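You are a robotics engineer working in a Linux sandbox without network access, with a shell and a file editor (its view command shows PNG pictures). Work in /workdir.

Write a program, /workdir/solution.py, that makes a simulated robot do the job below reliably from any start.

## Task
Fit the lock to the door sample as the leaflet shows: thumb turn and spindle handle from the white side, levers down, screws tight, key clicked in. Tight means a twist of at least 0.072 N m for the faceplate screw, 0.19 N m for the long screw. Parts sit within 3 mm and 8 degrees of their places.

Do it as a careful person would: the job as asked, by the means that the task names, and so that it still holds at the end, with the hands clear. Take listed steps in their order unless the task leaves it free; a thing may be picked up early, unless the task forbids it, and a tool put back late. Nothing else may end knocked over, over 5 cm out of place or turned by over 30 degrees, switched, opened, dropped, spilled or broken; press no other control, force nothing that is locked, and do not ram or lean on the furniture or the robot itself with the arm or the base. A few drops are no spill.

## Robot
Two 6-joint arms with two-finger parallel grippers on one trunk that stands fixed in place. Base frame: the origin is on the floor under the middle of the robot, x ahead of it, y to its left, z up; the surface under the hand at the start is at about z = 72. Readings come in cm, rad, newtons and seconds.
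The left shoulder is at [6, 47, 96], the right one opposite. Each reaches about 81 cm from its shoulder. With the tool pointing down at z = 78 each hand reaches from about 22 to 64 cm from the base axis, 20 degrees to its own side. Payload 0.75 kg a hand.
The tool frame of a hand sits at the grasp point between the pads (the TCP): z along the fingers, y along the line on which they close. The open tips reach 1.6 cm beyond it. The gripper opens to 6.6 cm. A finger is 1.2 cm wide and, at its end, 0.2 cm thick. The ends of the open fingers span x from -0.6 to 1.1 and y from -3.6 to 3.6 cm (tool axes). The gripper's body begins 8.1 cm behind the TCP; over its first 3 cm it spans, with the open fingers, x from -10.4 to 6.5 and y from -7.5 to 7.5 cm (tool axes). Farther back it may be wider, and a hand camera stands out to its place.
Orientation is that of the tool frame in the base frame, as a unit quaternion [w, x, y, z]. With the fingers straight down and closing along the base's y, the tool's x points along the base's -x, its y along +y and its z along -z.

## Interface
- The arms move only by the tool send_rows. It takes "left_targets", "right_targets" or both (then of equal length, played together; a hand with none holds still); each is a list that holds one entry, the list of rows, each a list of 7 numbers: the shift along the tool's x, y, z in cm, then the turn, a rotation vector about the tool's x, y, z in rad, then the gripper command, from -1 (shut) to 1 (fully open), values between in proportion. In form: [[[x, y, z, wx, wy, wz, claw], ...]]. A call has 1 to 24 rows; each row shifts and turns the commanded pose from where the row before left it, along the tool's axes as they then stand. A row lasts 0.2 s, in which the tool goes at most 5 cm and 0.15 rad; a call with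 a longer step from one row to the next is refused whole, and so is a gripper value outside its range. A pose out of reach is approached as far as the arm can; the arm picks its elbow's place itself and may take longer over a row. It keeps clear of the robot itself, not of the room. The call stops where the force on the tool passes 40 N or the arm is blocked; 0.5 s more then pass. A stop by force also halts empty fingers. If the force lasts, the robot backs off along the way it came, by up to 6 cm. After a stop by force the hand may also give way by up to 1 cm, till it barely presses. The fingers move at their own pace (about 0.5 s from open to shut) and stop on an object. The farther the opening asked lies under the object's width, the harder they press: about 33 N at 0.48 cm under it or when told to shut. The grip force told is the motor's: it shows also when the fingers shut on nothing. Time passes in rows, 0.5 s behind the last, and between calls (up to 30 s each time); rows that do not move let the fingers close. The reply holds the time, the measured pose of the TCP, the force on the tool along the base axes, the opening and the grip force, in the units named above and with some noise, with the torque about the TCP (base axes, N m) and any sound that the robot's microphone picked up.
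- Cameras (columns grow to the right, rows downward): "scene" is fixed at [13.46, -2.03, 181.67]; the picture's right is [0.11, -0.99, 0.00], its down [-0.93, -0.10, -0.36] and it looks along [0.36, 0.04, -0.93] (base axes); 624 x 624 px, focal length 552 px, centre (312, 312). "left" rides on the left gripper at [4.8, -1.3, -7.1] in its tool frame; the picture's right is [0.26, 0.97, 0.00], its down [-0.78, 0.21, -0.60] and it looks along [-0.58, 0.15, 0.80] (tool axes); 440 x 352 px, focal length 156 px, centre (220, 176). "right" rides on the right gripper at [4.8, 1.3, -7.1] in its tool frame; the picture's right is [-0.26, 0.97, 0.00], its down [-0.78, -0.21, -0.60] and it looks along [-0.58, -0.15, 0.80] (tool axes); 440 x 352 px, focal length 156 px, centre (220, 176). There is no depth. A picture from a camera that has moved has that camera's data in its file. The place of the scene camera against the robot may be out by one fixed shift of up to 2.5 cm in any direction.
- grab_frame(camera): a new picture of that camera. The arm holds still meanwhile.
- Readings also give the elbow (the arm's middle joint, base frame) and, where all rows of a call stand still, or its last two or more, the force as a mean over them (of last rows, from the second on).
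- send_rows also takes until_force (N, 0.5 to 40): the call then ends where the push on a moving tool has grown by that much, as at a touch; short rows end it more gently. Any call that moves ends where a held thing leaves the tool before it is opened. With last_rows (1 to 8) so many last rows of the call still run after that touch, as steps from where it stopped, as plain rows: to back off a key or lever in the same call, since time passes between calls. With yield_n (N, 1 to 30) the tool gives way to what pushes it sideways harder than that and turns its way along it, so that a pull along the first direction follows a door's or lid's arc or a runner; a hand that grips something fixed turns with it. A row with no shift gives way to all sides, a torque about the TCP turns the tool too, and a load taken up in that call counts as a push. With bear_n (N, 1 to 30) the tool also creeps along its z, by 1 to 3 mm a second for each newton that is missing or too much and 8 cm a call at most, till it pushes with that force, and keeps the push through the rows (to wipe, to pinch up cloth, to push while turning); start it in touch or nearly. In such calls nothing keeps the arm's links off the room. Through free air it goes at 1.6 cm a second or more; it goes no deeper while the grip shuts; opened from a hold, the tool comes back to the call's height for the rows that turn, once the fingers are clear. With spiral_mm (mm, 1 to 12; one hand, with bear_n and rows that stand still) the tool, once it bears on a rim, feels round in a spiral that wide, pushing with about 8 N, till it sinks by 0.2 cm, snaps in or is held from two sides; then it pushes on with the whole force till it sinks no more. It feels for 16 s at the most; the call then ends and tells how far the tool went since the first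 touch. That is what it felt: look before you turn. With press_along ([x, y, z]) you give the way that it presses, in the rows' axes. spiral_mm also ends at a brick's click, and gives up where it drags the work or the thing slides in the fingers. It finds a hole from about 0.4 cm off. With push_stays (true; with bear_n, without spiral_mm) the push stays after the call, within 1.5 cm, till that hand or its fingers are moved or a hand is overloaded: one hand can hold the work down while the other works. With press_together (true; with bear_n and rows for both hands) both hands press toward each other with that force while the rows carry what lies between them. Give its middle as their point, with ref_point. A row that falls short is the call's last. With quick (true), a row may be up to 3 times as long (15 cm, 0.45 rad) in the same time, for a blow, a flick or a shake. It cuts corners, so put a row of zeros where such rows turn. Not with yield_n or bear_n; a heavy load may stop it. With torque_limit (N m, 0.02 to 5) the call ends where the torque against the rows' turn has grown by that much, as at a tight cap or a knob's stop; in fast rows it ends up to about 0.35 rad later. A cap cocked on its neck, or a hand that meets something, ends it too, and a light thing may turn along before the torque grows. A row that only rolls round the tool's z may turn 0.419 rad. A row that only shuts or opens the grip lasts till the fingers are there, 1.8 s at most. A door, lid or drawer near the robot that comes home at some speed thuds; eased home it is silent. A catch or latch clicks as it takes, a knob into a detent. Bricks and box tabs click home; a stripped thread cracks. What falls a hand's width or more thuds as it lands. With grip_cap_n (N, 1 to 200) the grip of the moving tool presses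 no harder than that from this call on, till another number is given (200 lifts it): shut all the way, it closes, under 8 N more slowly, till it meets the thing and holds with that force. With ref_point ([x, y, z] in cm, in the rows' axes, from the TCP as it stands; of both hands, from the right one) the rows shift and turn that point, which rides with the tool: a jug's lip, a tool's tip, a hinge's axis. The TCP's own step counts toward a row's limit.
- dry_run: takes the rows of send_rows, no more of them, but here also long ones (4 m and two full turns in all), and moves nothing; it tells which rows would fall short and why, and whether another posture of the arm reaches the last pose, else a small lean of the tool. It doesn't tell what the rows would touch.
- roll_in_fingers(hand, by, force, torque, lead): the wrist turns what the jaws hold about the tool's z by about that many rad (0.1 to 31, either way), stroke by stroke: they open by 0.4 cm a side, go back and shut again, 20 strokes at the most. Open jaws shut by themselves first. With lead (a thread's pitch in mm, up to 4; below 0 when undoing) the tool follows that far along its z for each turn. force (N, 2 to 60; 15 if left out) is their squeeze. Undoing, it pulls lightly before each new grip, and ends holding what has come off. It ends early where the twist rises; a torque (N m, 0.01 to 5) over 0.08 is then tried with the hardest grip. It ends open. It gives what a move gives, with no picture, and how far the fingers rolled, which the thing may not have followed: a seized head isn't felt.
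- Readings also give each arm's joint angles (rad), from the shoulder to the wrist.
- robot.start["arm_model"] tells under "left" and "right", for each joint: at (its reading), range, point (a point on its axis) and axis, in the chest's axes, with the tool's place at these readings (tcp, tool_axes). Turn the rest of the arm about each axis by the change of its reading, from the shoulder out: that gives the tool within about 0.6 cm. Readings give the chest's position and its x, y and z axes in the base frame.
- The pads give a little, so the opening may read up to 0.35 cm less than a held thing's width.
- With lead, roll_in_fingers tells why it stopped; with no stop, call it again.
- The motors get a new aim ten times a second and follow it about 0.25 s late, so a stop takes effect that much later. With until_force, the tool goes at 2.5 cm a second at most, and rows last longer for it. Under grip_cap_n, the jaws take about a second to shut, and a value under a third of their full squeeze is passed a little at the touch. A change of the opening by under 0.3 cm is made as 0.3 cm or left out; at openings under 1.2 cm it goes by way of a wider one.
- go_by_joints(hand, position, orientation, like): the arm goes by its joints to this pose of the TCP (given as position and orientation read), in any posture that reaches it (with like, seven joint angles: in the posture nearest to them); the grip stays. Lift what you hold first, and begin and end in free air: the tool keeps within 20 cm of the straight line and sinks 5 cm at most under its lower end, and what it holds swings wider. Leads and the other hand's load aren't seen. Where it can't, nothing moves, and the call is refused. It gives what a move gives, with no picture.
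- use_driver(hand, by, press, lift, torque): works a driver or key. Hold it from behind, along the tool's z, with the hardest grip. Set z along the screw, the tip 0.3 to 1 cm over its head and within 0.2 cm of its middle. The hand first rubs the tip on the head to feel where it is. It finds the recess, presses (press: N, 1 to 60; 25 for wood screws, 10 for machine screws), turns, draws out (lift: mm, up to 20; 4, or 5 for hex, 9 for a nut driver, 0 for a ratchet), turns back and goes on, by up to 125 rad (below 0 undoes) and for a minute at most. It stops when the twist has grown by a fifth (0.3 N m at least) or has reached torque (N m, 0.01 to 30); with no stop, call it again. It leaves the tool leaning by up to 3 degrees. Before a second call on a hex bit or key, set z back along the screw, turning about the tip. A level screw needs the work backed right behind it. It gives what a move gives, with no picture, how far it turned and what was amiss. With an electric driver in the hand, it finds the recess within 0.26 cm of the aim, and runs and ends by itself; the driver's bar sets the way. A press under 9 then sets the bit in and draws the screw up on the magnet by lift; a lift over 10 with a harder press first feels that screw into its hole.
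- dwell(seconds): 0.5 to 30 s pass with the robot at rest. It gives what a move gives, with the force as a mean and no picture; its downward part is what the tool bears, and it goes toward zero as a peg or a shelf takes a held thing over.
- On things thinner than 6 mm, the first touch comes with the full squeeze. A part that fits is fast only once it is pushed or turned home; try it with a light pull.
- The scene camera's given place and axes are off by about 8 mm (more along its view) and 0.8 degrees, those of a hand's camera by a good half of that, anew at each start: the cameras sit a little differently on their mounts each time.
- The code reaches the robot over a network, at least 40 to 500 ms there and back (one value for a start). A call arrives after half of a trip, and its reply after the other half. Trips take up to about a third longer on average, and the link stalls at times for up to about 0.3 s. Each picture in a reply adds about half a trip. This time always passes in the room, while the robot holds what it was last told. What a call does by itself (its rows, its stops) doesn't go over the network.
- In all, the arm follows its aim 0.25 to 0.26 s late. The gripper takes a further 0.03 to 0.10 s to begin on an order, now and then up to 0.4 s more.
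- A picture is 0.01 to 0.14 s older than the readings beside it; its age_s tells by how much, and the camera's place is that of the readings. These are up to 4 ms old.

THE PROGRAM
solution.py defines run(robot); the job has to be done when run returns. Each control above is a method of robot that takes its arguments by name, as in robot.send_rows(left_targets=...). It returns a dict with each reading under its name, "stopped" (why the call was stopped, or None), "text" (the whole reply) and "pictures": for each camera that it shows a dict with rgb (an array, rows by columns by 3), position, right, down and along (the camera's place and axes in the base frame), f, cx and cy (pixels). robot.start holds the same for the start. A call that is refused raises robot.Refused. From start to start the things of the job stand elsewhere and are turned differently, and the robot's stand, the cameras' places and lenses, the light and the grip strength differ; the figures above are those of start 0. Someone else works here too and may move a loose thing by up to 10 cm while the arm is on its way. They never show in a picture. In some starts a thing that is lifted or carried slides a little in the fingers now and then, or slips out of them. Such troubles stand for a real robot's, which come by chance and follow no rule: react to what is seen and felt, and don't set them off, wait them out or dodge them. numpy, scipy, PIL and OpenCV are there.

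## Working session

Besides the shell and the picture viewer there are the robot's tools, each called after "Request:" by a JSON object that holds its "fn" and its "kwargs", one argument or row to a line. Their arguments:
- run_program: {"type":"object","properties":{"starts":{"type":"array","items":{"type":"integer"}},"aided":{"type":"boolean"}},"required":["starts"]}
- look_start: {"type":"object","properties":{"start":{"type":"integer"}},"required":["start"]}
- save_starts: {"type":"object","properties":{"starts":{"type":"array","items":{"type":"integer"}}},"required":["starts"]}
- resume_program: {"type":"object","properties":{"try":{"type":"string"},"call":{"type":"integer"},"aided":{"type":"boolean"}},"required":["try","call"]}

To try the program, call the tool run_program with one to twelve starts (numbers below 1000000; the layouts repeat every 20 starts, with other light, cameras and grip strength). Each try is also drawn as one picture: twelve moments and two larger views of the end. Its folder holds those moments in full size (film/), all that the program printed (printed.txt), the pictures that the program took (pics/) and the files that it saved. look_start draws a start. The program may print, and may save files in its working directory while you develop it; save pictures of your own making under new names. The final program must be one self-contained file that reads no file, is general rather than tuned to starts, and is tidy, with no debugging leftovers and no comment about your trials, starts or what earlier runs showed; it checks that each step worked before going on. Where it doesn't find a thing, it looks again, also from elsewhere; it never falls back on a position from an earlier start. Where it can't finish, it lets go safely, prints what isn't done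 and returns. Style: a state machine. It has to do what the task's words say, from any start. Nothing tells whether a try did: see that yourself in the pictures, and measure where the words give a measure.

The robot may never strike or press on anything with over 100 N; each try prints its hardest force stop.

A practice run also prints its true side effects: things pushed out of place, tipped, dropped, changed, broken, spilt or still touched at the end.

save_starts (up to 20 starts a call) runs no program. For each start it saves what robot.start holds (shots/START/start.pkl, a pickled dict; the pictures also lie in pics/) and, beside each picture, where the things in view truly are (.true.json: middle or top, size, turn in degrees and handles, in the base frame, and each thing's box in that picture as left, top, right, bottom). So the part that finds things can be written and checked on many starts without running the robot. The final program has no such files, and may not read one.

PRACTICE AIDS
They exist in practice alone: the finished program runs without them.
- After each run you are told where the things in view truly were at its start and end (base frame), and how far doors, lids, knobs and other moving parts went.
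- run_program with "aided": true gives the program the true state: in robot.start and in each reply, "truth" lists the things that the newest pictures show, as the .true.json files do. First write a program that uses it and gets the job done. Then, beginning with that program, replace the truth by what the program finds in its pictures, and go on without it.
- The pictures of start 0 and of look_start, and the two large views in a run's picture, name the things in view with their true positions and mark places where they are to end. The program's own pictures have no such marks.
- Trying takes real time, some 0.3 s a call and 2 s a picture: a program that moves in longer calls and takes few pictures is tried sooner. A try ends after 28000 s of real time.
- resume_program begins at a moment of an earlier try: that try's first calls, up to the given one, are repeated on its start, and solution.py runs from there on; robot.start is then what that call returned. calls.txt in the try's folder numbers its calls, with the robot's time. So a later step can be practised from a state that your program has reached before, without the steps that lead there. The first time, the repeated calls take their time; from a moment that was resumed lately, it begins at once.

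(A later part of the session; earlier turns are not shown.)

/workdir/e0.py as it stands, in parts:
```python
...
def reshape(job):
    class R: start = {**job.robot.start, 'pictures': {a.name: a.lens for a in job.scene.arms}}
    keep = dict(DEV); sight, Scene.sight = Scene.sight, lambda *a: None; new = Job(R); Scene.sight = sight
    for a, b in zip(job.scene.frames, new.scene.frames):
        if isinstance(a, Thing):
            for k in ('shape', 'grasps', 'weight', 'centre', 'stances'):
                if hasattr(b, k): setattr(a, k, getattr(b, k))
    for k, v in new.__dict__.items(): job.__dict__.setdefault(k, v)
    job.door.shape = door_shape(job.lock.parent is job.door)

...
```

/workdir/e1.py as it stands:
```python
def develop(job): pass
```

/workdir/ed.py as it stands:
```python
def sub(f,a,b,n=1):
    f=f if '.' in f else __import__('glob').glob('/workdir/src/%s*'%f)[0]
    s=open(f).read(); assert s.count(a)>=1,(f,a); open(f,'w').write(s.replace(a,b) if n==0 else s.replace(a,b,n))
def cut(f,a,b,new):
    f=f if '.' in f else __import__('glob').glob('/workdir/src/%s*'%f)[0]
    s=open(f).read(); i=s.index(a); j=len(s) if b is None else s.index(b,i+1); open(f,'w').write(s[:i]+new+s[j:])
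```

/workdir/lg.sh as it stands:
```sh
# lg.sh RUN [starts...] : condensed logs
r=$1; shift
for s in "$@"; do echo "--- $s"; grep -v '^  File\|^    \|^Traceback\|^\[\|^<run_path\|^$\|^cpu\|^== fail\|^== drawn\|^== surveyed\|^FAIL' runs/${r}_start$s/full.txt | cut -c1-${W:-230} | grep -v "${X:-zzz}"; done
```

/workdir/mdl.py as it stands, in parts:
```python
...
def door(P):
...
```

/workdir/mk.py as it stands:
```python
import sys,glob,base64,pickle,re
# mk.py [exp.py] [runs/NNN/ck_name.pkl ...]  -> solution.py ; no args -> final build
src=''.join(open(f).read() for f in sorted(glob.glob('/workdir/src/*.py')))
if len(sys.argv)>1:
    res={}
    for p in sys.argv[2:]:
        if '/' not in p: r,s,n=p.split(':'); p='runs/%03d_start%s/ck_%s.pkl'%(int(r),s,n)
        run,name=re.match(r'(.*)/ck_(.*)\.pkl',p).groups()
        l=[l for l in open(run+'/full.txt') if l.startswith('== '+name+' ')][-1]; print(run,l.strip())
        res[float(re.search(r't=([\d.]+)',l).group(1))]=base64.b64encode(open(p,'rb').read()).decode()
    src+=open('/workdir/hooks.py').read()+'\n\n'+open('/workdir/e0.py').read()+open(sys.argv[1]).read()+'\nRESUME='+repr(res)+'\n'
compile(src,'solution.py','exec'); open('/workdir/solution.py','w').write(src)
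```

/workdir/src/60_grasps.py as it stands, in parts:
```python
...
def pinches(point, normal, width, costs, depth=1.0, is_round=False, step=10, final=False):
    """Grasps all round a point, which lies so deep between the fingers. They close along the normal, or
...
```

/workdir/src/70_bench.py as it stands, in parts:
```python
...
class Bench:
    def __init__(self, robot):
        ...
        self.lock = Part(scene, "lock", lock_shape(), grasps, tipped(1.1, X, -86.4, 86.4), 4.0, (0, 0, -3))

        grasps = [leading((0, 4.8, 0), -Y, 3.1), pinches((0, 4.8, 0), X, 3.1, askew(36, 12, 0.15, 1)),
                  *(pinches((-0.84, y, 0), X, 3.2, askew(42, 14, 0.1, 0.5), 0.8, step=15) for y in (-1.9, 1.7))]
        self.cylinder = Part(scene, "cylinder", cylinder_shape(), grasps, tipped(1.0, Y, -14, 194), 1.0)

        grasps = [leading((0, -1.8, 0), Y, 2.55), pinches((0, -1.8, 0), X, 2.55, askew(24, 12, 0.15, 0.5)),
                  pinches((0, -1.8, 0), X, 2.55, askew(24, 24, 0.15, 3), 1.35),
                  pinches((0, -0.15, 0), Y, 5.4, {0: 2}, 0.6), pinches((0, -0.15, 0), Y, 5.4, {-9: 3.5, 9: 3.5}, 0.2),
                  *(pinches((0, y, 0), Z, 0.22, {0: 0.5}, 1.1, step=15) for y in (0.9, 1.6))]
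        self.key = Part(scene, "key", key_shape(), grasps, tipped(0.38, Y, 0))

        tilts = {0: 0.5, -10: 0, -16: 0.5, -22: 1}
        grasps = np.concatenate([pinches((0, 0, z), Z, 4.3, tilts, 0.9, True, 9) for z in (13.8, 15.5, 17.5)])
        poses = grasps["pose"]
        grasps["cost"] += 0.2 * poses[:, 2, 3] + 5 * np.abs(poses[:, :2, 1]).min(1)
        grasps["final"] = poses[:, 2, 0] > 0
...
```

```bash
cd /workdir && python3 - <<'E'
from ed import *
sub('70','''pinches((0, -0.15, 0), Y, 5.4, {0: 2}, 0.6), pinches((0, -0.15, 0), Y, 5.4, {-9: 3.5, 9: 3.5}, 0.2),''','''pinches((0, -0.15, 0), Y, 5.4, {0: 2}, 0.6, step=5),
                  pinches((0, -0.15, 0), Y, 5.4, {-9: 3.5, 9: 3.5}, 0.2),''')
sub('e0.py','''    job.door.shape = door_shape''','''    job.scene.__dict__.setdefault('snapped', False)
    job.door.shape = door_shape''')
E
python3 mk.py e1.py
```

```text
(no output)
```

Request:
{"fn": "run_program", "kwargs": {
  "starts": [125,133,137,131,135,134,124]
}}

```text
start 125: the program ran to its end; ended at 1307 s after 790 calls; force stops 0; side effects: none; picture: runs/092_start125/film.png
truly, at the start (base frame, cm): mortise lock middle [54.8, 26.2, 77.5], turned -106.0 degrees; lock cylinder middle [55.3, 42.5, 74.5], turned -175.0 degrees; spindle handle middle [39.7, 40.7, 72.9], turned -7.0 degrees; socket handle middle [52.7, -14.6, 72.9], turned 21.0 degrees; door key middle [67.0, -17.1, 74.4], turned -93.0 degrees; faceplate screw middle [44.6, -28.0, 76.8], turned -104.0 degrees; faceplate screw middle [43.7, -31.9, 76.8], turned -104.0 degrees; long screw middle [42.7, -35.8, 75.4], turned -104.0 degrees; electric cross screwdriver middle [57.4, -27.1, 87.9], turned -79.0 degrees; way bar (green end pushed in: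 it drives in; red: o middle [57.0, -27.2, 82.8], slid to 0.5 (shut -0.5, open 0.5); screw stand middle [43.7, -31.9, 74.2], turned -104.0 degrees; door sample middle [57.0, 5.0, 81.2], turned -90.0 degrees; lock holder middle [54.8, 26.2, 74.0], turned -106.0 degrees; tool block middle [57.6, -27.1, 75.5], turned -79.0 degrees
truly, at the end (base frame, cm): mortise lock middle [55.2, 4.6, 87.7], turned -91.0 degrees; lock cylinder middle [51.3, 6.3, 85.4], turned -93.0 degrees; spindle handle middle [58.8, 6.4, 80.5], turned -94.0 degrees; socket handle middle [58.6, -1.2, 80.5], turned -7.0 degrees; door key middle [51.6, 1.4, 85.5], turned -62.0 degrees; faceplate screw middle [45.1, 4.7, 89.7], turned -94.0 degrees; faceplate screw middle [65.3, 4.4, 89.7], turned 129.0 degrees; long screw middle [50.0, 4.6, 88.0], turned 170.0 degrees; electric cross screwdriver middle [57.7, -27.0, 87.9], turned -97.0 degrees; screw stand middle [43.7, -31.9, 74.2], turned -103.0 degrees; way bar (green end pushed in: it drives in; red: o middle [57.1, -27.0, 82.9], slid to 0.5 (shut -0.5, open 0.5); cylinder rest middle [55.5, 41.4, 73.0], turned -108.0 degrees; lock holder middle [54.7, 26.1, 74.0], turned -106.0 degrees; tool block middle [57.6, -27.1, 75.5], turned -79.0 degrees
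truly, parts that move: way bar (green end pushed in: it drives in; red: o slides from -5 (shut) to 5 (open) mm: 5 at the start, 5 to 5 on the way, 5 at the end; electric cross screwdriver shaft turns from 0 (shut) to 360 (open) degrees: -0 at the start, -6875.9 to -0 on the way, -6875.9 at the end
c790 The lock is fitted.

start 133: the program ran to its end; ended at 1538 s after 778 calls; force stops 0; side effects: none; picture: runs/092_start133/film.png
truly, at the start (base frame, cm): mortise lock middle [55.0, 16.9, 77.5], turned -77.0 degrees; spindle handle middle [39.2, 31.4, 72.9], turned -8.0 degrees; socket handle middle [52.8, -22.2, 72.9], turned -16.0 degrees; door key middle [70.2, -19.8, 74.4], turned -86.0 degrees; faceplate screw middle [48.0, -34.1, 76.8], turned -104.0 degrees; faceplate screw middle [47.0, -38.0, 76.8], turned -104.0 degrees; long screw middle [46.1, -41.9, 75.4], turned -104.0 degrees; door sample middle [57.0, -5.0, 81.2], turned -90.0 degrees; lock holder middle [55.0, 16.9, 74.0], turned -77.0 degrees; screw stand middle [47.0, -38.0, 74.2], turned -104.0 degrees; electric cross screwdriver middle [64.8, -35.8, 87.9], turned -71.0 degrees; way bar (green end pushed in: it drives in; red: o middle [64.4, -36.0, 82.8], slid to 0.5 (shut -0.5, open 0.5)
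truly, at the end (base frame, cm): mortise lock middle [55.1, -4.9, 87.7], turned -90.0 degrees; lock cylinder middle [51.1, -3.3, 85.4], turned -92.0 degrees; spindle handle middle [58.6, -3.0, 80.5], turned -86.0 degrees; faceplate screw middle [45.0, -4.9, 89.7], turned 161.0 degrees; faceplate screw middle [65.2, -5.0, 89.7], turned 151.0 degrees; long screw middle [49.9, -4.9, 88.0], turned 179.0 degrees; screw stand middle [47.0, -38.0, 74.2], turned -104.0 degrees; electric cross screwdriver middle [65.0, -35.8, 87.9], turned -53.0 degrees; way bar (green end pushed in: it drives in; red: o middle [64.7, -36.0, 82.8], slid to 0.5 (shut -0.5, open 0.5); cylinder rest middle [58.6, 37.2, 73.0], turned -126.0 degrees
truly, parts that move: way bar (green end pushed in: it drives in; red: o slides from -5 (shut) to 5 (open) mm: 5 at the start, 5 to 5 on the way, 5 at the end; electric cross screwdriver shaft turns from 0 (shut) to 360 (open) degrees: -0 at the start, -6845.8 to -0 on the way, -6845.7 at the end
c778 The lock is fitted.

start 137: the program ran to its end; ended at 1816 s after 774 calls; force stops 0; side effects: none; picture: runs/092_start137/film.png
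truly, at the start (base frame, cm): mortise lock middle [44.8, 21.7, 77.5], turned -91.0 degrees; lock cylinder middle [57.5, 41.0, 74.5], turned 175.0 degrees; spindle handle middle [44.7, 38.0, 72.9], turned -1.0 degrees; socket handle middle [49.8, -15.3, 72.9], turned 10.0 degrees; door key middle [66.3, -15.8, 74.4], turned -84.0 degrees; lock holder middle [44.8, 21.7, 74.0], turned -91.0 degrees; door sample middle [57.0, 0.0, 81.2], turned -90.0 degrees; screw stand middle [48.8, -32.5, 74.2], turned -70.0 degrees; cylinder rest middle [57.5, 39.9, 73.0], turned -118.0 degrees; electric cross screwdriver middle [69.9, -32.9, 87.9], turned -70.0 degrees; key rest middle [66.3, -16.0, 73.0], turned -84.0 degrees; leaflet middle [75.4, 36.0, 85.3], turned -93.0 degrees
truly, at the end (base frame, cm): mortise lock middle [46.9, -1.9, 87.7], turned -91.0 degrees; lock cylinder middle [43.0, -0.5, 85.4], turned -92.0 degrees; spindle handle middle [50.5, 0.0, 80.5], turned -90.0 degrees; socket handle middle [50.3, -7.7, 80.5], turned -154.0 degrees; door key middle [57.8, -33.6, 73.2], turned 179.0 degrees; faceplate screw middle [36.8, -1.9, 89.7], turned 144.0 degrees; long screw middle [41.7, -1.9, 88.0], turned -109.0 degrees; screw stand middle [48.9, -32.5, 74.2], turned -69.0 degrees; lock holder middle [44.8, 21.7, 74.0], turned -91.0 degrees; electric cross screwdriver middle [70.0, -32.8, 87.9], turned -53.0 degrees; cylinder rest middle [57.5, 39.9, 73.0], turned -118.0 degrees; way bar (green end pushed in: it drives in; red: o middle [69.7, -33.1, 82.8], slid to 0.5 (shut -0.5, open 0.5)
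truly, parts that move: way bar (green end pushed in: it drives in; red: o slides from -5 (shut) to 5 (open) mm: 5 at the start, 5 to 5 on the way, 5 at the end; electric cross screwdriver shaft turns from 0 (shut) to 360 (open) degrees: -0 at the start, -6866.4 to -0 on the way, -6866.4 at the end
c367 Could not tighten the long screw: the driver is not where it was
c635 Could not click the key in: the key is not where it was
c652 Could not click the key in: the key is not where it was
c668 Could not click the key in: the key is not where it was
c685 Could not click the key in: the key is not where it was
c702 Could not click the key in: the key is not where it was
c724 Could not click the key in: the key is not where it was
c747 Could not click the key in: the key is not where it was
c774 Not done: click the key in; slide the door sample back; take the hands clear

start 131: the program ran to its end; ended at 1647 s after 777 calls; force stops 0; side effects: none; picture: runs/092_start131/film.png
truly, at the start (base frame, cm): mortise lock middle [42.3, 16.6, 77.5], turned -102.0 degrees; lock cylinder middle [54.2, 43.0, 74.5], turned -178.0 degrees; spindle handle middle [41.7, 34.7, 72.9], turned 2.0 degrees; socket handle middle [47.4, -21.6, 72.9], turned 7.0 degrees; door key middle [67.6, -18.3, 74.4], turned -93.0 degrees; lock holder middle [42.3, 16.6, 74.0], turned -102.0 degrees; door sample middle [52.0, 0.0, 81.2], turned -90.0 degrees; screw stand middle [46.3, -38.6, 74.2], turned -95.0 degrees; electric cross screwdriver middle [67.1, -33.2, 87.9], turned -109.0 degrees
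truly, at the end (base frame, cm): mortise lock middle [50.5, -1.5, 87.7], turned -91.0 degrees; lock cylinder middle [46.5, 0.2, 85.4], turned -93.0 degrees; spindle handle middle [54.1, 0.3, 80.5], turned -92.0 degrees; socket handle middle [53.9, -7.3, 80.5], turned -17.0 degrees; door key middle [46.9, -4.7, 85.5], turned -172.0 degrees; faceplate screw middle [40.3, -1.3, 89.7], turned 150.0 degrees; faceplate screw middle [60.5, -1.7, 89.7], turned 128.0 degrees; long screw middle [45.3, -1.4, 88.0], turned 168.0 degrees; screw stand middle [46.4, -38.6, 74.2], turned -96.0 degrees; electric cross screwdriver middle [67.1, -33.2, 87.9], turned -110.0 degrees; cylinder rest middle [54.2, 42.0, 73.0], turned -111.0 degrees; way bar (green end pushed in: it drives in; red: o middle [66.7, -33.1, 82.8], slid to 0.5 (shut -0.5, open 0.5); lock holder middle [42.3, 16.6, 74.0], turned -101.0 degrees
truly, parts that move: way bar (green end pushed in: it drives in; red: o slides from -5 (shut) to 5 (open) mm: 5 at the start, 5 to 5 on the way, 5 at the end; electric cross screwdriver shaft turns from 0 (shut) to 360 (open) degrees: -0 at the start, -6945.9 to -0 on the way, -6945.9 at the end
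c609 Could not click the key in: the fingers missed the key
c657 Could not click the key in: the hands find no way to take the key
c685 Could not click the key in: the fingers missed the key
c777 The lock is fitted.

start 135: the program ran to its end; ended at 1724 s after 832 calls; force stops 0; side effects: none; picture: runs/092_start135/film.png
truly, at the start (base frame, cm): mortise lock middle [57.5, 22.2, 77.5], turned -64.0 degrees; lock cylinder middle [51.3, 47.1, 74.5], turned 170.0 degrees; spindle handle middle [37.3, 38.0, 72.9], turned -14.0 degrees; socket handle middle [46.4, -10.5, 72.9], turned -10.0 degrees; door key middle [63.3, -15.0, 74.4], turned -129.0 degrees; door sample middle [52.0, 5.0, 81.2], turned -90.0 degrees; electric cross screwdriver middle [59.8, -27.3, 87.9], turned -119.0 degrees; way bar (green end pushed in: it drives in; red: o middle [59.4, -27.0, 82.8], slid to 0.5 (shut -0.5, open 0.5); screw stand middle [46.5, -35.2, 74.2], turned -118.0 degrees; tool block middle [59.9, -27.3, 75.5], turned -119.0 degrees; key rest middle [63.2, -15.1, 73.0], turned -129.0 degrees
truly, at the end (base frame, cm): mortise lock middle [50.0, 5.2, 87.7], turned -91.0 degrees; lock cylinder middle [46.1, 6.9, 85.4], turned -93.0 degrees; spindle handle middle [53.5, 7.1, 80.5], turned -93.0 degrees; socket handle middle [53.3, -0.5, 80.5], turned -11.0 degrees; faceplate screw middle [40.0, 5.4, 89.7], turned 178.0 degrees; long screw middle [44.8, 5.3, 88.0], turned -92.0 degrees; electric cross screwdriver middle [59.6, -27.4, 87.9], turned -111.0 degrees; screw stand middle [46.6, -35.1, 74.2], turned -118.0 degrees; way bar (green end pushed in: it drives in; red: o middle [59.2, -27.2, 82.8], slid to 0.5 (shut -0.5, open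 0.5); cylinder rest middle [51.1, 46.0, 73.0], turned -123.0 degrees; tool block middle [59.9, -27.3, 75.5], turned -120.0 degrees
truly, parts that move: way bar (green end pushed in: it drives in; red: o slides from -5 (shut) to 5 (open) mm: 5 at the start, 5 to 5 on the way, 5 at the end; electric cross screwdriver shaft turns from 0 (shut) to 360 (open) degrees: -0 at the start, -6777.3 to -0 on the way, -6777.2 at the end
c585 Could not snap the socket handle on: stopped in row 5 (right hand): the held thing left the tool; the commanded pose is now the me
c832 The lock is fitted.

start 134: the program ran to its end; ended at 1456 s after 800 calls; force stops 0; side effects: none; picture: runs/092_start134/film.png
truly, at the start (base frame, cm): mortise lock middle [55.6, 22.2, 77.5], turned -115.0 degrees; lock cylinder middle [61.2, 42.2, 74.5], turned -165.0 degrees; spindle handle middle [46.6, 36.2, 72.9], turned 0.0 degrees; socket handle middle [48.8, -11.3, 72.9], turned -32.0 degrees; door key middle [66.3, -13.1, 74.4], turned -54.0 degrees; faceplate screw middle [39.8, -28.0, 76.8], turned -63.0 degrees; faceplate screw middle [41.6, -31.6, 76.8], turned -63.0 degrees; long screw middle [43.4, -35.2, 75.4], turned -63.0 degrees; electric cross screwdriver middle [57.0, -30.8, 87.9], turned -126.0 degrees; lock holder middle [55.6, 22.2, 74.0], turned -115.0 degrees; screw stand middle [41.6, -31.6, 74.2], turned -63.0 degrees; way bar (green end pushed in: it drives in; red: o middle [56.6, -30.6, 82.8], slid to 0.5 (shut -0.5, open 0.5); door sample middle [57.0, 5.0, 81.2], turned -90.0 degrees; electric cross screwdriver shaft middle [57.0, -30.9, 77.5], turned to -0.0 degrees (shut 0.0, open 360.0); tool block middle [57.1, -30.9, 75.5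], turned -126.0 degrees; key rest middle [66.4, -13.2, 73.0], turned -54.0 degrees
truly, at the end (base frame, cm): mortise lock middle [54.8, 5.5, 87.7], turned -90.0 degrees; lock cylinder middle [50.9, 7.1, 85.4], turned -92.0 degrees; spindle handle middle [58.3, 7.3, 80.5], turned -77.0 degrees; socket handle middle [58.3, -0.3, 80.5], turned -178.0 degrees; door key middle [51.3, 2.3, 85.5], turned -164.0 degrees; faceplate screw middle [44.8, 5.4, 89.7], turned -118.0 degrees; faceplate screw middle [65.0, 5.4, 89.7], turned 60.0 degrees; long screw middle [49.6, 5.5, 88.0], turned 5.0 degrees; electric cross screwdriver middle [56.7, -31.0, 87.9], turned -109.0 degrees; screw stand middle [41.5, -31.6, 74.2], turned -64.0 degrees; tool block middle [57.0, -30.9, 75.5], turned -127.0 degrees; lock holder middle [55.6, 22.2, 74.0], turned -115.0 degrees; cylinder rest middle [61.4, 41.2, 73.0], turned -98.0 degrees
truly, parts that move: way bar (green end pushed in: it drives in; red: o slides from -5 (shut) to 5 (open) mm: 5 at the start, 5 to 5 on the way, 5 at the end; electric cross screwdriver shaft turns from 0 (shut) to 360 (open) degrees: -0 at the start, -6853.8 to -0 on the way, -6853.7 at the end
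c569 Could not snap the socket handle on: the socket handle is not where it was
c800 The lock is fitted.

start 124: the program ran to its end; ended at 713 s after 422 calls; force stops 0; side effects: none; picture: runs/092_start124/film.png
truly, at the start (base frame, cm): mortise lock middle [48.1, 12.3, 77.5], turned -116.0 degrees; lock cylinder middle [65.7, 34.1, 74.5], turned -122.0 degrees; spindle handle middle [50.6, 36.4, 72.9], turned 19.0 degrees; socket handle middle [49.7, -21.6, 72.9], turned 27.0 degrees; door key middle [67.1, -17.9, 74.4], turned -87.0 degrees; faceplate screw middle [44.6, -31.4, 76.8], turned -88.0 degrees; faceplate screw middle [44.7, -35.4, 76.8], turned -88.0 degrees; long screw middle [44.8, -39.4, 75.4], turned -88.0 degrees; lock holder middle [48.1, 12.3, 74.0], turned -116.0 degrees; door sample middle [57.0, -5.0, 81.2], turned -90.0 degrees; screw stand middle [44.7, -35.4, 74.2], turned -88.0 degrees
truly, at the end (base frame, cm): mortise lock middle [48.1, 12.3, 77.5], turned -116.0 degrees; lock cylinder middle [65.7, 34.1, 74.5], turned -122.0 degrees; spindle handle middle [50.6, 36.4, 72.9], turned 19.0 degrees; socket handle middle [49.7, -21.6, 72.9], turned 27.0 degrees; door key middle [67.1, -17.9, 74.4], turned -87.0 degrees; screw stand middle [44.7, -35.4, 74.2], turned -88.0 degrees; electric cross screwdriver middle [70.8, -31.0, 87.9], turned -86.0 degrees
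truly, parts that move: way bar (green end pushed in: it drives in; red: o slides from -5 (shut) to 5 (open) mm: 5 at the start, 5 to 5 on the way, 5 at the end
c78 Could not find the parts and the driver: the lock is nowhere to be seen
c130 Could not find the parts and the driver: the lock is nowhere to be seen
c182 Could not find the parts and the driver: the lock is nowhere to be seen
c258 Could not find the parts and the driver: the spindle handle is nowhere to be seen
c310 Could not find the parts and the driver: the spindle handle is nowhere to be seen
c362 Could not find the parts and the driver: the spindle handle is nowhere to be seen
c414 Could not find the parts and the driver: the spindle handle is nowhere to be seen
c422 Not done: find the parts and the driver; slide the door sample within reach; put the lock into its mortise; set the near faceplate
```

```bash
cd /workdir; ls runs/092_start124 runs/092_start124/pics | head -40; X="heard: click" W=200 bash lg.sh 092 124 | head -60; grep -c "heard: pop\|thud" runs/092*/full.txt
```

```text
runs/092_start124:
calls.txt
ck_END.pkl
ck_FIND_DOOR.pkl
ck_FIND_THINGS.pkl
film
film.png
fits
fits.pkl
full.txt
log.pkl
pics
printed.txt
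solution.py

runs/092_start124/pics:
000_left.json
000_left.png
000_right.json
000_right.png
000_scene.json
000_scene.png
003_left.json
003_left.png
006_left.json
006_left.png
008_left.json
008_left.png
011_left.json
011_left.png
013_left.json
013_left.png
018_right.json
018_right.png
021_right.json
021_right.png
023_right.json
023_right.png
026_right.json
026_right.png
--- 124
== FIND_DOOR  call 0  t=0  cpu 1
 noted door sample [58.1 -5.8 72. ] 0
== FIND_THINGS  call 30  t=56.5  cpu 3
 noted leaflet [39.5  8.8 72. ] 0
 noted driver [ 70.8 -31.2  72.6] 2
  fit15 c59 l door sample 0.00/0 [0.00 0.00 0.00 | 0.0 0.0 0.0] chi 0.0 UNSEEN
  fit18 c65 l door sample 0.00/0 [0.00 0.00 0.00 | 0.0 0.0 0.0] chi 0.0 UNSEEN
 TROUBLE c78 the lock is nowhere to be seen < locate find_things
Could not find the parts and the driver: the lock is nowhere to be seen
  fit25 c87 l door sample 0.00/0 [0.00 0.00 0.00 | 0.0 0.0 0.0] chi 0.0 UNSEEN
  fit28 c93 l door sample 0.00/0 [0.00 0.00 0.00 | 0.0 0.0 0.0] chi 0.0 UNSEEN
  fit35 c111 l door sample 0.00/0 [0.00 0.00 0.00 | 0.0 0.0 0.0] chi 0.0 UNSEEN
  fit38 c117 l door sample 0.00/0 [0.00 0.00 0.00 | 0.0 0.0 0.0] chi 0.0 UNSEEN
 TROUBLE c130 the lock is nowhere to be seen < locate find_things
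Could not find the parts and the driver: the lock is nowhere to be seen
  fit45 c139 l door sample 0.00/0 [0.00 0.00 0.00 | 0.0 0.0 0.0] chi 0.0 UNSEEN
  fit48 c145 l door sample 0.00/0 [0.00 0.00 0.00 | 0.0 0.0 0.0] chi 0.0 UNSEEN
  fit55 c163 l door sample 0.00/0 [0.00 0.00 0.00 | 0.0 0.0 0.0] chi 0.0 UNSEEN
  fit58 c169 l door sample 0.00/0 [0.00 0.00 0.00 | 0.0 0.0 0.0] chi 0.0 UNSEEN
 TROUBLE c182 the lock is nowhere to be seen < locate find_things
Could not find the parts and the driver: the lock is nowhere to be seen
  fit65 c191 l door sample 0.00/0 [0.00 0.00 0.00 | 0.0 0.0 0.0] chi 0.0 UNSEEN
  fit68 c197 l door sample 0.00/0 [0.00 0.00 0.00 | 0.0 0.0 0.0] chi 0.0 UNSEEN
  fit75 c215 l door sample 0.00/0 [0.00 0.00 0.00 | 0.0 0.0 0.0] chi 0.0 UNSEEN
  fit78 c221 l door sample 0.00/0 [0.00 0.00 0.00 | 0.0 0.0 0.0] chi 0.0 UNSEEN
 noted lock [ 22.5 -18.8  73.1] -90
 noted cylinder [67.  33.2 74.5] 35
 noted key [ 67.  -17.9  74.4] 4
  fit85 c239 l door sample 0.00/0 [0.00 0.00 0.00 | 0.0 0.0 0.0] chi 0.0 UNSEEN
  fit88 c245 l door sample 0.00/0 [0.00 0.00 0.00 | 0.0 0.0 0.0] chi 0.0 UNSEEN
 TROUBLE c258 the spindle handle is nowhere to be seen < locate find_things
Could not find the parts and the driver: the spindle handle is nowhere to be seen
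  fit95 c267 l door sample 0.00/0 [0.00 0.00 0.00 | 0.0 0.0 0.0] chi 0.0 UNSEEN
  fit98 c273 l door sample 0.00/0 [0.00 0.00 0.00 | 0.0 0.0 0.0] chi 0.0 UNSEEN
  fit105 c291 l door sample 0.00/0 [0.00 0.00 0.00 | 0.0 0.0 0.0] chi 0.0 UNSEEN
  fit108 c297 l door sample 0.00/0 [0.00 0.00 0.00 | 0.0 0.0 0.0] chi 0.0 UNSEEN
 TROUBLE c310 the spindle handle is nowhere to be seen < locate find_things
Could not find the parts and the driver: the spindle handle is nowhere to be seen
  fit115 c319 l door sample 0.00/0 [0.00 0.00 0.00 | 0.0 0.0 0.0] chi 0.0 UNSEEN
  fit125 c343 l door sample 0.00/0 [0.00 0.00 0.00 | 0.0 0.0 0.0] chi 0.0 UNSEEN
  fit128 c349 l door sample 0.00/0 [0.00 0.00 0.00 | 0.0 0.0 0.0] chi 0.0 UNSEEN
 TROUBLE c362 the spindle handle is nowhere to be seen < locate find_things
Could not find the parts and the driver: the spindle handle is nowhere to be seen
  fit135 c371 l door sample 0.00/0 [0.00 0.00 0.00 | 0.0 0.0 0.0] chi 0.0 UNSEEN
  fit138 c377 l door sample 0.00/0 [0.00 0.00 0.00 | 0.0 0.0 0.0] chi 0.0 UNSEEN
  fit145 c395 l door sample 0.00/0 [0.00 0.00 0.00 | 0.0 0.0 0.0] chi 0.0 UNSEEN
  fit148 c401 l door sample 0.00/0 [0.00 0.00 0.00 | 0.0 0.0 0.0] chi 0.0 UNSEEN
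 TROUBLE c414 the spindle handle is nowhere to be seen < locate find_things
Could not find the parts and the driver: the spindle handle is nowhere to be seen
Not done: find the parts and the driver; slide the door sample within reach; put the lock into its mortise; set the near faceplate screw; set the far faceplate screw; tighten the far faceplate screw; 
== END  call 422  t=712.6  cpu 102
runs/092_start124/full.txt:0
runs/092_start125/full.txt:0
runs/092_start131/full.txt:0
runs/092_start133/full.txt:0
runs/092_start134/full.txt:0
runs/092_start135/full.txt:0
runs/092_start137/full.txt:0
```

```bash
cd /workdir && cat src/45_search.py src/50_scene.py
```

```text
# ----------------------------------------------------------------------------
# Search: where on the bench a shape stands, by its colours and then by its edges.
# ----------------------------------------------------------------------------

def lattice(low, high, step):
    xs, ys = (np.arange(a, b + step / 2, step) for a, b in zip(low, high))
    return np.stack([*np.meshgrid(xs, ys, indexing="ij"), np.zeros((len(xs), len(ys)))], 2)


def ramp(value, none, full):
    return np.clip((value - none) / (full - none), 0, 1)


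def colours(picture):
    """How much each pixel looks like each of the COLOURS, judged against the wood of the bench."""
    logs = np.log(cv2.GaussianBlur(picture.rgb, (0, 0), 0.7) + 10)
    redness, yellowness = logs[..., 0] - logs[..., 1], logs[..., 1] - logs[..., 2]
    pixels, _ = picture.project(lattice((38, -45), (68, 45), 1) + BENCH * Z)
    u, v = pixels[picture.shows(pixels)].astype(int).T
    tones = np.column_stack([redness[v, u], yellowness[v, u]])
    wood = np.median(np.vstack([(0.18, 0.22), tones[tones.min(1) > 0.06]]), 0)
    red, green = ramp(redness - 0.4 * yellowness, 0.35, 0.55), ramp(redness, -0.12, -0.35)
    yellow = ramp(yellowness - wood[1] - 1.2 * (redness - wood[0]), 0.13, 0.3) * (1 - green)
    grey = ramp(np.maximum(redness / wood[0], yellowness / wood[1]), 0.8, 0.5) * (1 - green)
    return np.dstack([np.maximum(1 - grey - yellow - red - green, 0), grey, yellow, red, green]).astype(np.float32)


class Search:
    """Pictures of the whole bench, less what the known solids take up or hide."""
    GRAIN, MARGIN = 0.5, 60
    PLACES = lattice((22, -62), (96, 62), GRAIN)

    def __init__(self, pictures, solids):
        self.pictures, self.solids, self.charts = pictures, solids, {}
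        self.colours = [colours(picture) for picture in pictures]

    def chart(self, height):
        """The colours of all places at a height over the bench, by the pictures that show them."""
        if height not in self.charts:
            points, total, weights = self.PLACES + (BENCH + height) * Z, 0.02, 0.1
            for picture, tones in zip(self.pictures, self.colours):
                pixels, _ = picture.project(points)
                shown = picture.shows(pixels)
                shown[shown] = ~hidden(picture.eye, points[shown], self.solids, inset=-0.5)
                seen = np.zeros((*shown.shape, len(COLOURS)), np.float32)
                seen[shown] = tones[tuple(np.round(pixels[shown][:, ::-1]).astype(int).T)]
                seen[..., 1:] = 0.4 * seen[..., 1:] + 0.6 * cv2.dilate(seen[..., 1:], None)
                weight = (shown * 900 / ((points - picture.eye) ** 2).sum(2))[..., None]
                total, weights = total + weight * seen, weights + weight
            chart = cv2.GaussianBlur((total / weights).astype(np.float32), (0, 0), 0.7)
            self.charts[height] = [np.pad(layer, self.MARGIN, constant_values=0.2) for layer in np.moveaxis(chart, 2, 0)]
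        return self.charts[height]

    def match(self, spots, angle):
        """For each place, how well the spots of every colour fit there when turned by an angle."""
        rows, columns = self.PLACES.shape[:2]
        corners = np.round(spots[:, :2] @ turn(angle * Z)[:2, :2].T / self.GRAIN).astype(int) + self.MARGIN
        layers = np.array([self.chart(round(2 * height) / 2)[int(colour)][i:i + rows, j:j + columns]
                           for (i, j), (height, colour) in zip(corners, spots[:, 2:])])
        return np.prod([layers[spots[:, 3] == colour].mean(0) + 0.05 for colour in set(spots[:, 3])], 0)

    def leads(self, shape, stance, swing):
        """Merits and poses at which the shape's colours show, with wood around them. A stance is a pose
        over the origin, from which the shape may be turned by the swing either way."""
        spots = np.column_stack([place(stance, shape.spots[:, :3]), shape.spots[:, 3]])
        around = lattice((-25, -25), (25, 25), self.GRAIN).reshape(-1, 3) + spots[:, 2].min() * Z
        around = around[np.abs(gaps(around[:, None], 0, shape.solids_at(stance)) - 1.5) < 0.25]
        around = np.pad(RANDOM.permutation(around)[:40], ((0, 0), (0, 1)))
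        middle, angles = spots.mean(0) * [1, 1, 0, 0], np.arange(-swing, swing + 1, 6) * DEG
        merits = np.array([self.match(spots - middle, angle) * self.match(around - middle, angle) for angle in angles])
        for _ in range(6):
            k, i, j = np.unravel_index(merits.argmax(), merits.shape)
            yield merits[k, i, j], pose(self.PLACES[i, j] + BENCH * Z, turn(angles[k] * Z)) @ shifted(stance, -middle[:3])
            merits[np.cos(angles - angles[k]) > 0.9, max(i - 6, 0):i + 7, max(j - 6, 0):j + 7] = 0

    def confirm(self, shape, where, covariance, apart):
        """The shape's fit to the two pictures that show most of it; they may disagree by `apart`."""
        pictures = sorted(self.pictures, key=lambda picture: -Sighting(picture, shape, where, self.solids).weights.sum())
        covariance = np.tile(covariance, (2, 2)) + np.kron(np.eye(2), apart)
        return Fitting(pictures[:2], [self.solids] * 2, shape, where, covariance).best()

    def find(self, guises, apart):
        """The pose at which both colours and edges of one of the guises fit best, if they do."""
        leads = [(merit, where, shape) for shape, stances, swing in guises if len(self.pictures) > 1
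                 for stance in stances for merit, where in self.leads(shape, stance, swing)]
        leads.sort(key=lambda lead: -lead[0])
        best, found = 0, None
        for merit, where, shape in leads[:6 * len(guises)]:
            if merit < max(0.5 * leads[0][0], 0.1, best / 0.8):
                break
            size = 0.3 + 0.03 * np.ptp(shape.spots[:, :3], axis=0).max()
            fit = self.confirm(shape, where, doubt([size, size, 0.05], [1, 1, 6]), apart)
            if fit.support + 0.2 * merit > 0.6 and merit * fit.support ** 2 > best:
                step = fit.steps(where).reshape(2, 6).mean(0)
                best, found = merit * fit.support ** 2, nudged(where, step * [1, 1, 0, 0, 0, 1])
        for picture in self.pictures:
            picture.maps.clear()
        return found


# ----------------------------------------------------------------------------
# The scene: a tree of frames whose errors one Kalman filter keeps track of.
# ----------------------------------------------------------------------------

def both(rotation):
    return np.kron(np.eye(2), rotation)


class Frame:
    """A pose relative to a parent frame; its error is a step in the parent's axes."""

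    def __init__(self, scene, parent, local, covariance):
        self.scene, self.parent, self.local = scene, parent, local
        self.slot = scene.enrol(self, covariance)

    @property
    def pose(self):
        return self.local if self.parent is None else self.parent.pose @ self.local

    def inherited(self, parent):
        """The parent's axes, and how the errors of the scene move this frame by way of that parent."""
        if parent is None:
            return np.eye(3), np.zeros((6, len(self.scene.covariance)))
        above = parent.pose
        return above[:3, :3], carry(self.pose[:3, 3] - above[:3, 3]) @ parent.effect()

    def own_effect(self):
        return np.eye(6)

    def effect(self, against=None):
        """How the errors of the scene move this frame, in base axes; or move it against another."""
        rotation, result = self.inherited(self.parent)
        result[:, self.slot] += both(rotation) @ self.own_effect()
        return result if against is None else result - self.inherited(against)[1]

    def spread(self, against=None):
        effect = self.effect(against)
        return effect @ self.scene.covariance @ effect.T

    def correct(self, step):
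        self.local = nudged(self.local, step)

    def loosen(self, covariance):
        """Adds doubt, given in the frame's own axes."""
        turned = both(self.local[:3, :3])
        self.scene.covariance[self.slot, self.slot] += turned @ covariance @ turned.T

    def reset(self, parent, local, covariance):
        """Forgets all that was known of the frame."""
        self.parent, self.local = parent, local
        self.scene.covariance[self.slot] = self.scene.covariance[:, self.slot] = 0
        self.loosen(covariance)

    def hand_to(self, parent):
        """From now on the frame moves with another parent."""
        rotation, inherited = self.inherited(parent)
        change = np.eye(len(self.scene.covariance))
        change[self.slot] = both(rotation.T) @ (self.effect() - inherited)
        self.scene.covariance = change @ self.scene.covariance @ change.T
        self.local, self.parent = self.pose if parent is None else inverse(parent.pose) @ self.pose, parent


class Thing(Frame):
    """A frame with a shape. Its play is how it may shift unnoticed, as a covariance in its own axes."""

    def __init__(self, scene, name, shape):
        super().__init__(scene, None, np.eye(4), doubt(0, 0))
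        self.name, self.shape, self.known, self.play = name, shape, False, None

    @property
    def borne(self):
        return [frame for frame in self.scene.frames if frame.parent is self]

    def outline(self, count=24):
        points = self.shape.balls(self.pose)[:, :3]
        return points[::max(1, len(points) // count)]

    def solids(self):
        return self.shape.solids_at(self.pose) if self.known else []


class Scene:
    def __init__(self):
        self.frames, self.arms, self.covariance = [], [], np.zeros((0, 0))
        self.clicks = 0             # how many clicks and snaps have been heard
        self.snapped = False        # whether a snap has been heard, and no pop since
        self.floor = BENCH + 23     # the arms stay above it; it is lowered once all things are found

    def enrol(self, frame, covariance):
        slot = slice(len(self.covariance), len(self.covariance) + 6)
        self.covariance = np.pad(self.covariance, (0, 6))
        self.covariance[slot, slot] = covariance
        self.frames.append(frame)
        return slot

    def solids(self, without=()):
        return [solid for frame in self.frames if isinstance(frame, Thing) and frame not in without
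                for solid in frame.solids()]

    def update(self, effect, prior, step, posterior):
        """Takes in that the errors' effect, which had the prior, is now this step with the posterior."""
        gain = self.covariance @ effect.T @ np.linalg.inv(prior)
        self.covariance -= gain @ (prior - posterior) @ gain.T
        self.covariance = (self.covariance + self.covariance.T) / 2
        for frame in self.frames:
            frame.correct(gain[frame.slot] @ step)

    def tie(self, frame, against, where, covariance):
        """Takes in that a frame lies at a pose, as seen from another, within a covariance in base axes."""
        effect = frame.effect(against)
        spread = effect @ self.covariance @ effect.T
        self.update(effect, spread + covariance, difference(where, frame.pose), np.zeros((6, 6)))

    def fit(self, views, thing, extra=np.zeros((6, 6))):
        """Fits a thing to the arms' pictures near to where it is believed to be; returns also the prior."""
        effect = np.vstack([thing.effect(arm.camera) for arm in views])
        spread = (effect @ self.covariance @ effect.T + np.kron(np.eye(len(views)), doubt(0.015, 0.08))
                  + np.tile(extra, (len(views), len(views))))
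        for arm, picture in views.items():
            picture.camera = arm.camera.pose
        solids = [self.solids(without=[thing]) + arm.other.solids() for arm in views]
        return Fitting(list(views.values()), solids, thing.shape, thing.pose, spread).best(), effect, spread

    def sight(self, views, thing):
        """Learns from a picture of one arm or both where a thing is, also if it has shifted;
        tells whether they showed it."""
        fit, effect, spread = self.fit(views, thing)
        if thing.play is not None and fit.support < 0.78:
            turned = both(thing.pose[:3, :3])
            shift, _, wider = self.fit(views, thing, turned @ thing.play @ turned.T)
            step = shift.steps(thing.pose)
            rarity = min(0.07 + 0.02 * step @ np.linalg.solve(wider, step), 0.2 if fit.support > thing.shape.LEAST else 0.1)
            if shift.support > max(fit.support + rarity, thing.shape.LEAST):
                thing.loosen(thing.play)
                fit, spread = shift, wider
        seen = fit.support >= thing.shape.LEAST and fit.extent >= 8
        if seen:
            self.update(effect, spread, fit.steps(thing.pose), fit.covariance)
        return seen
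```

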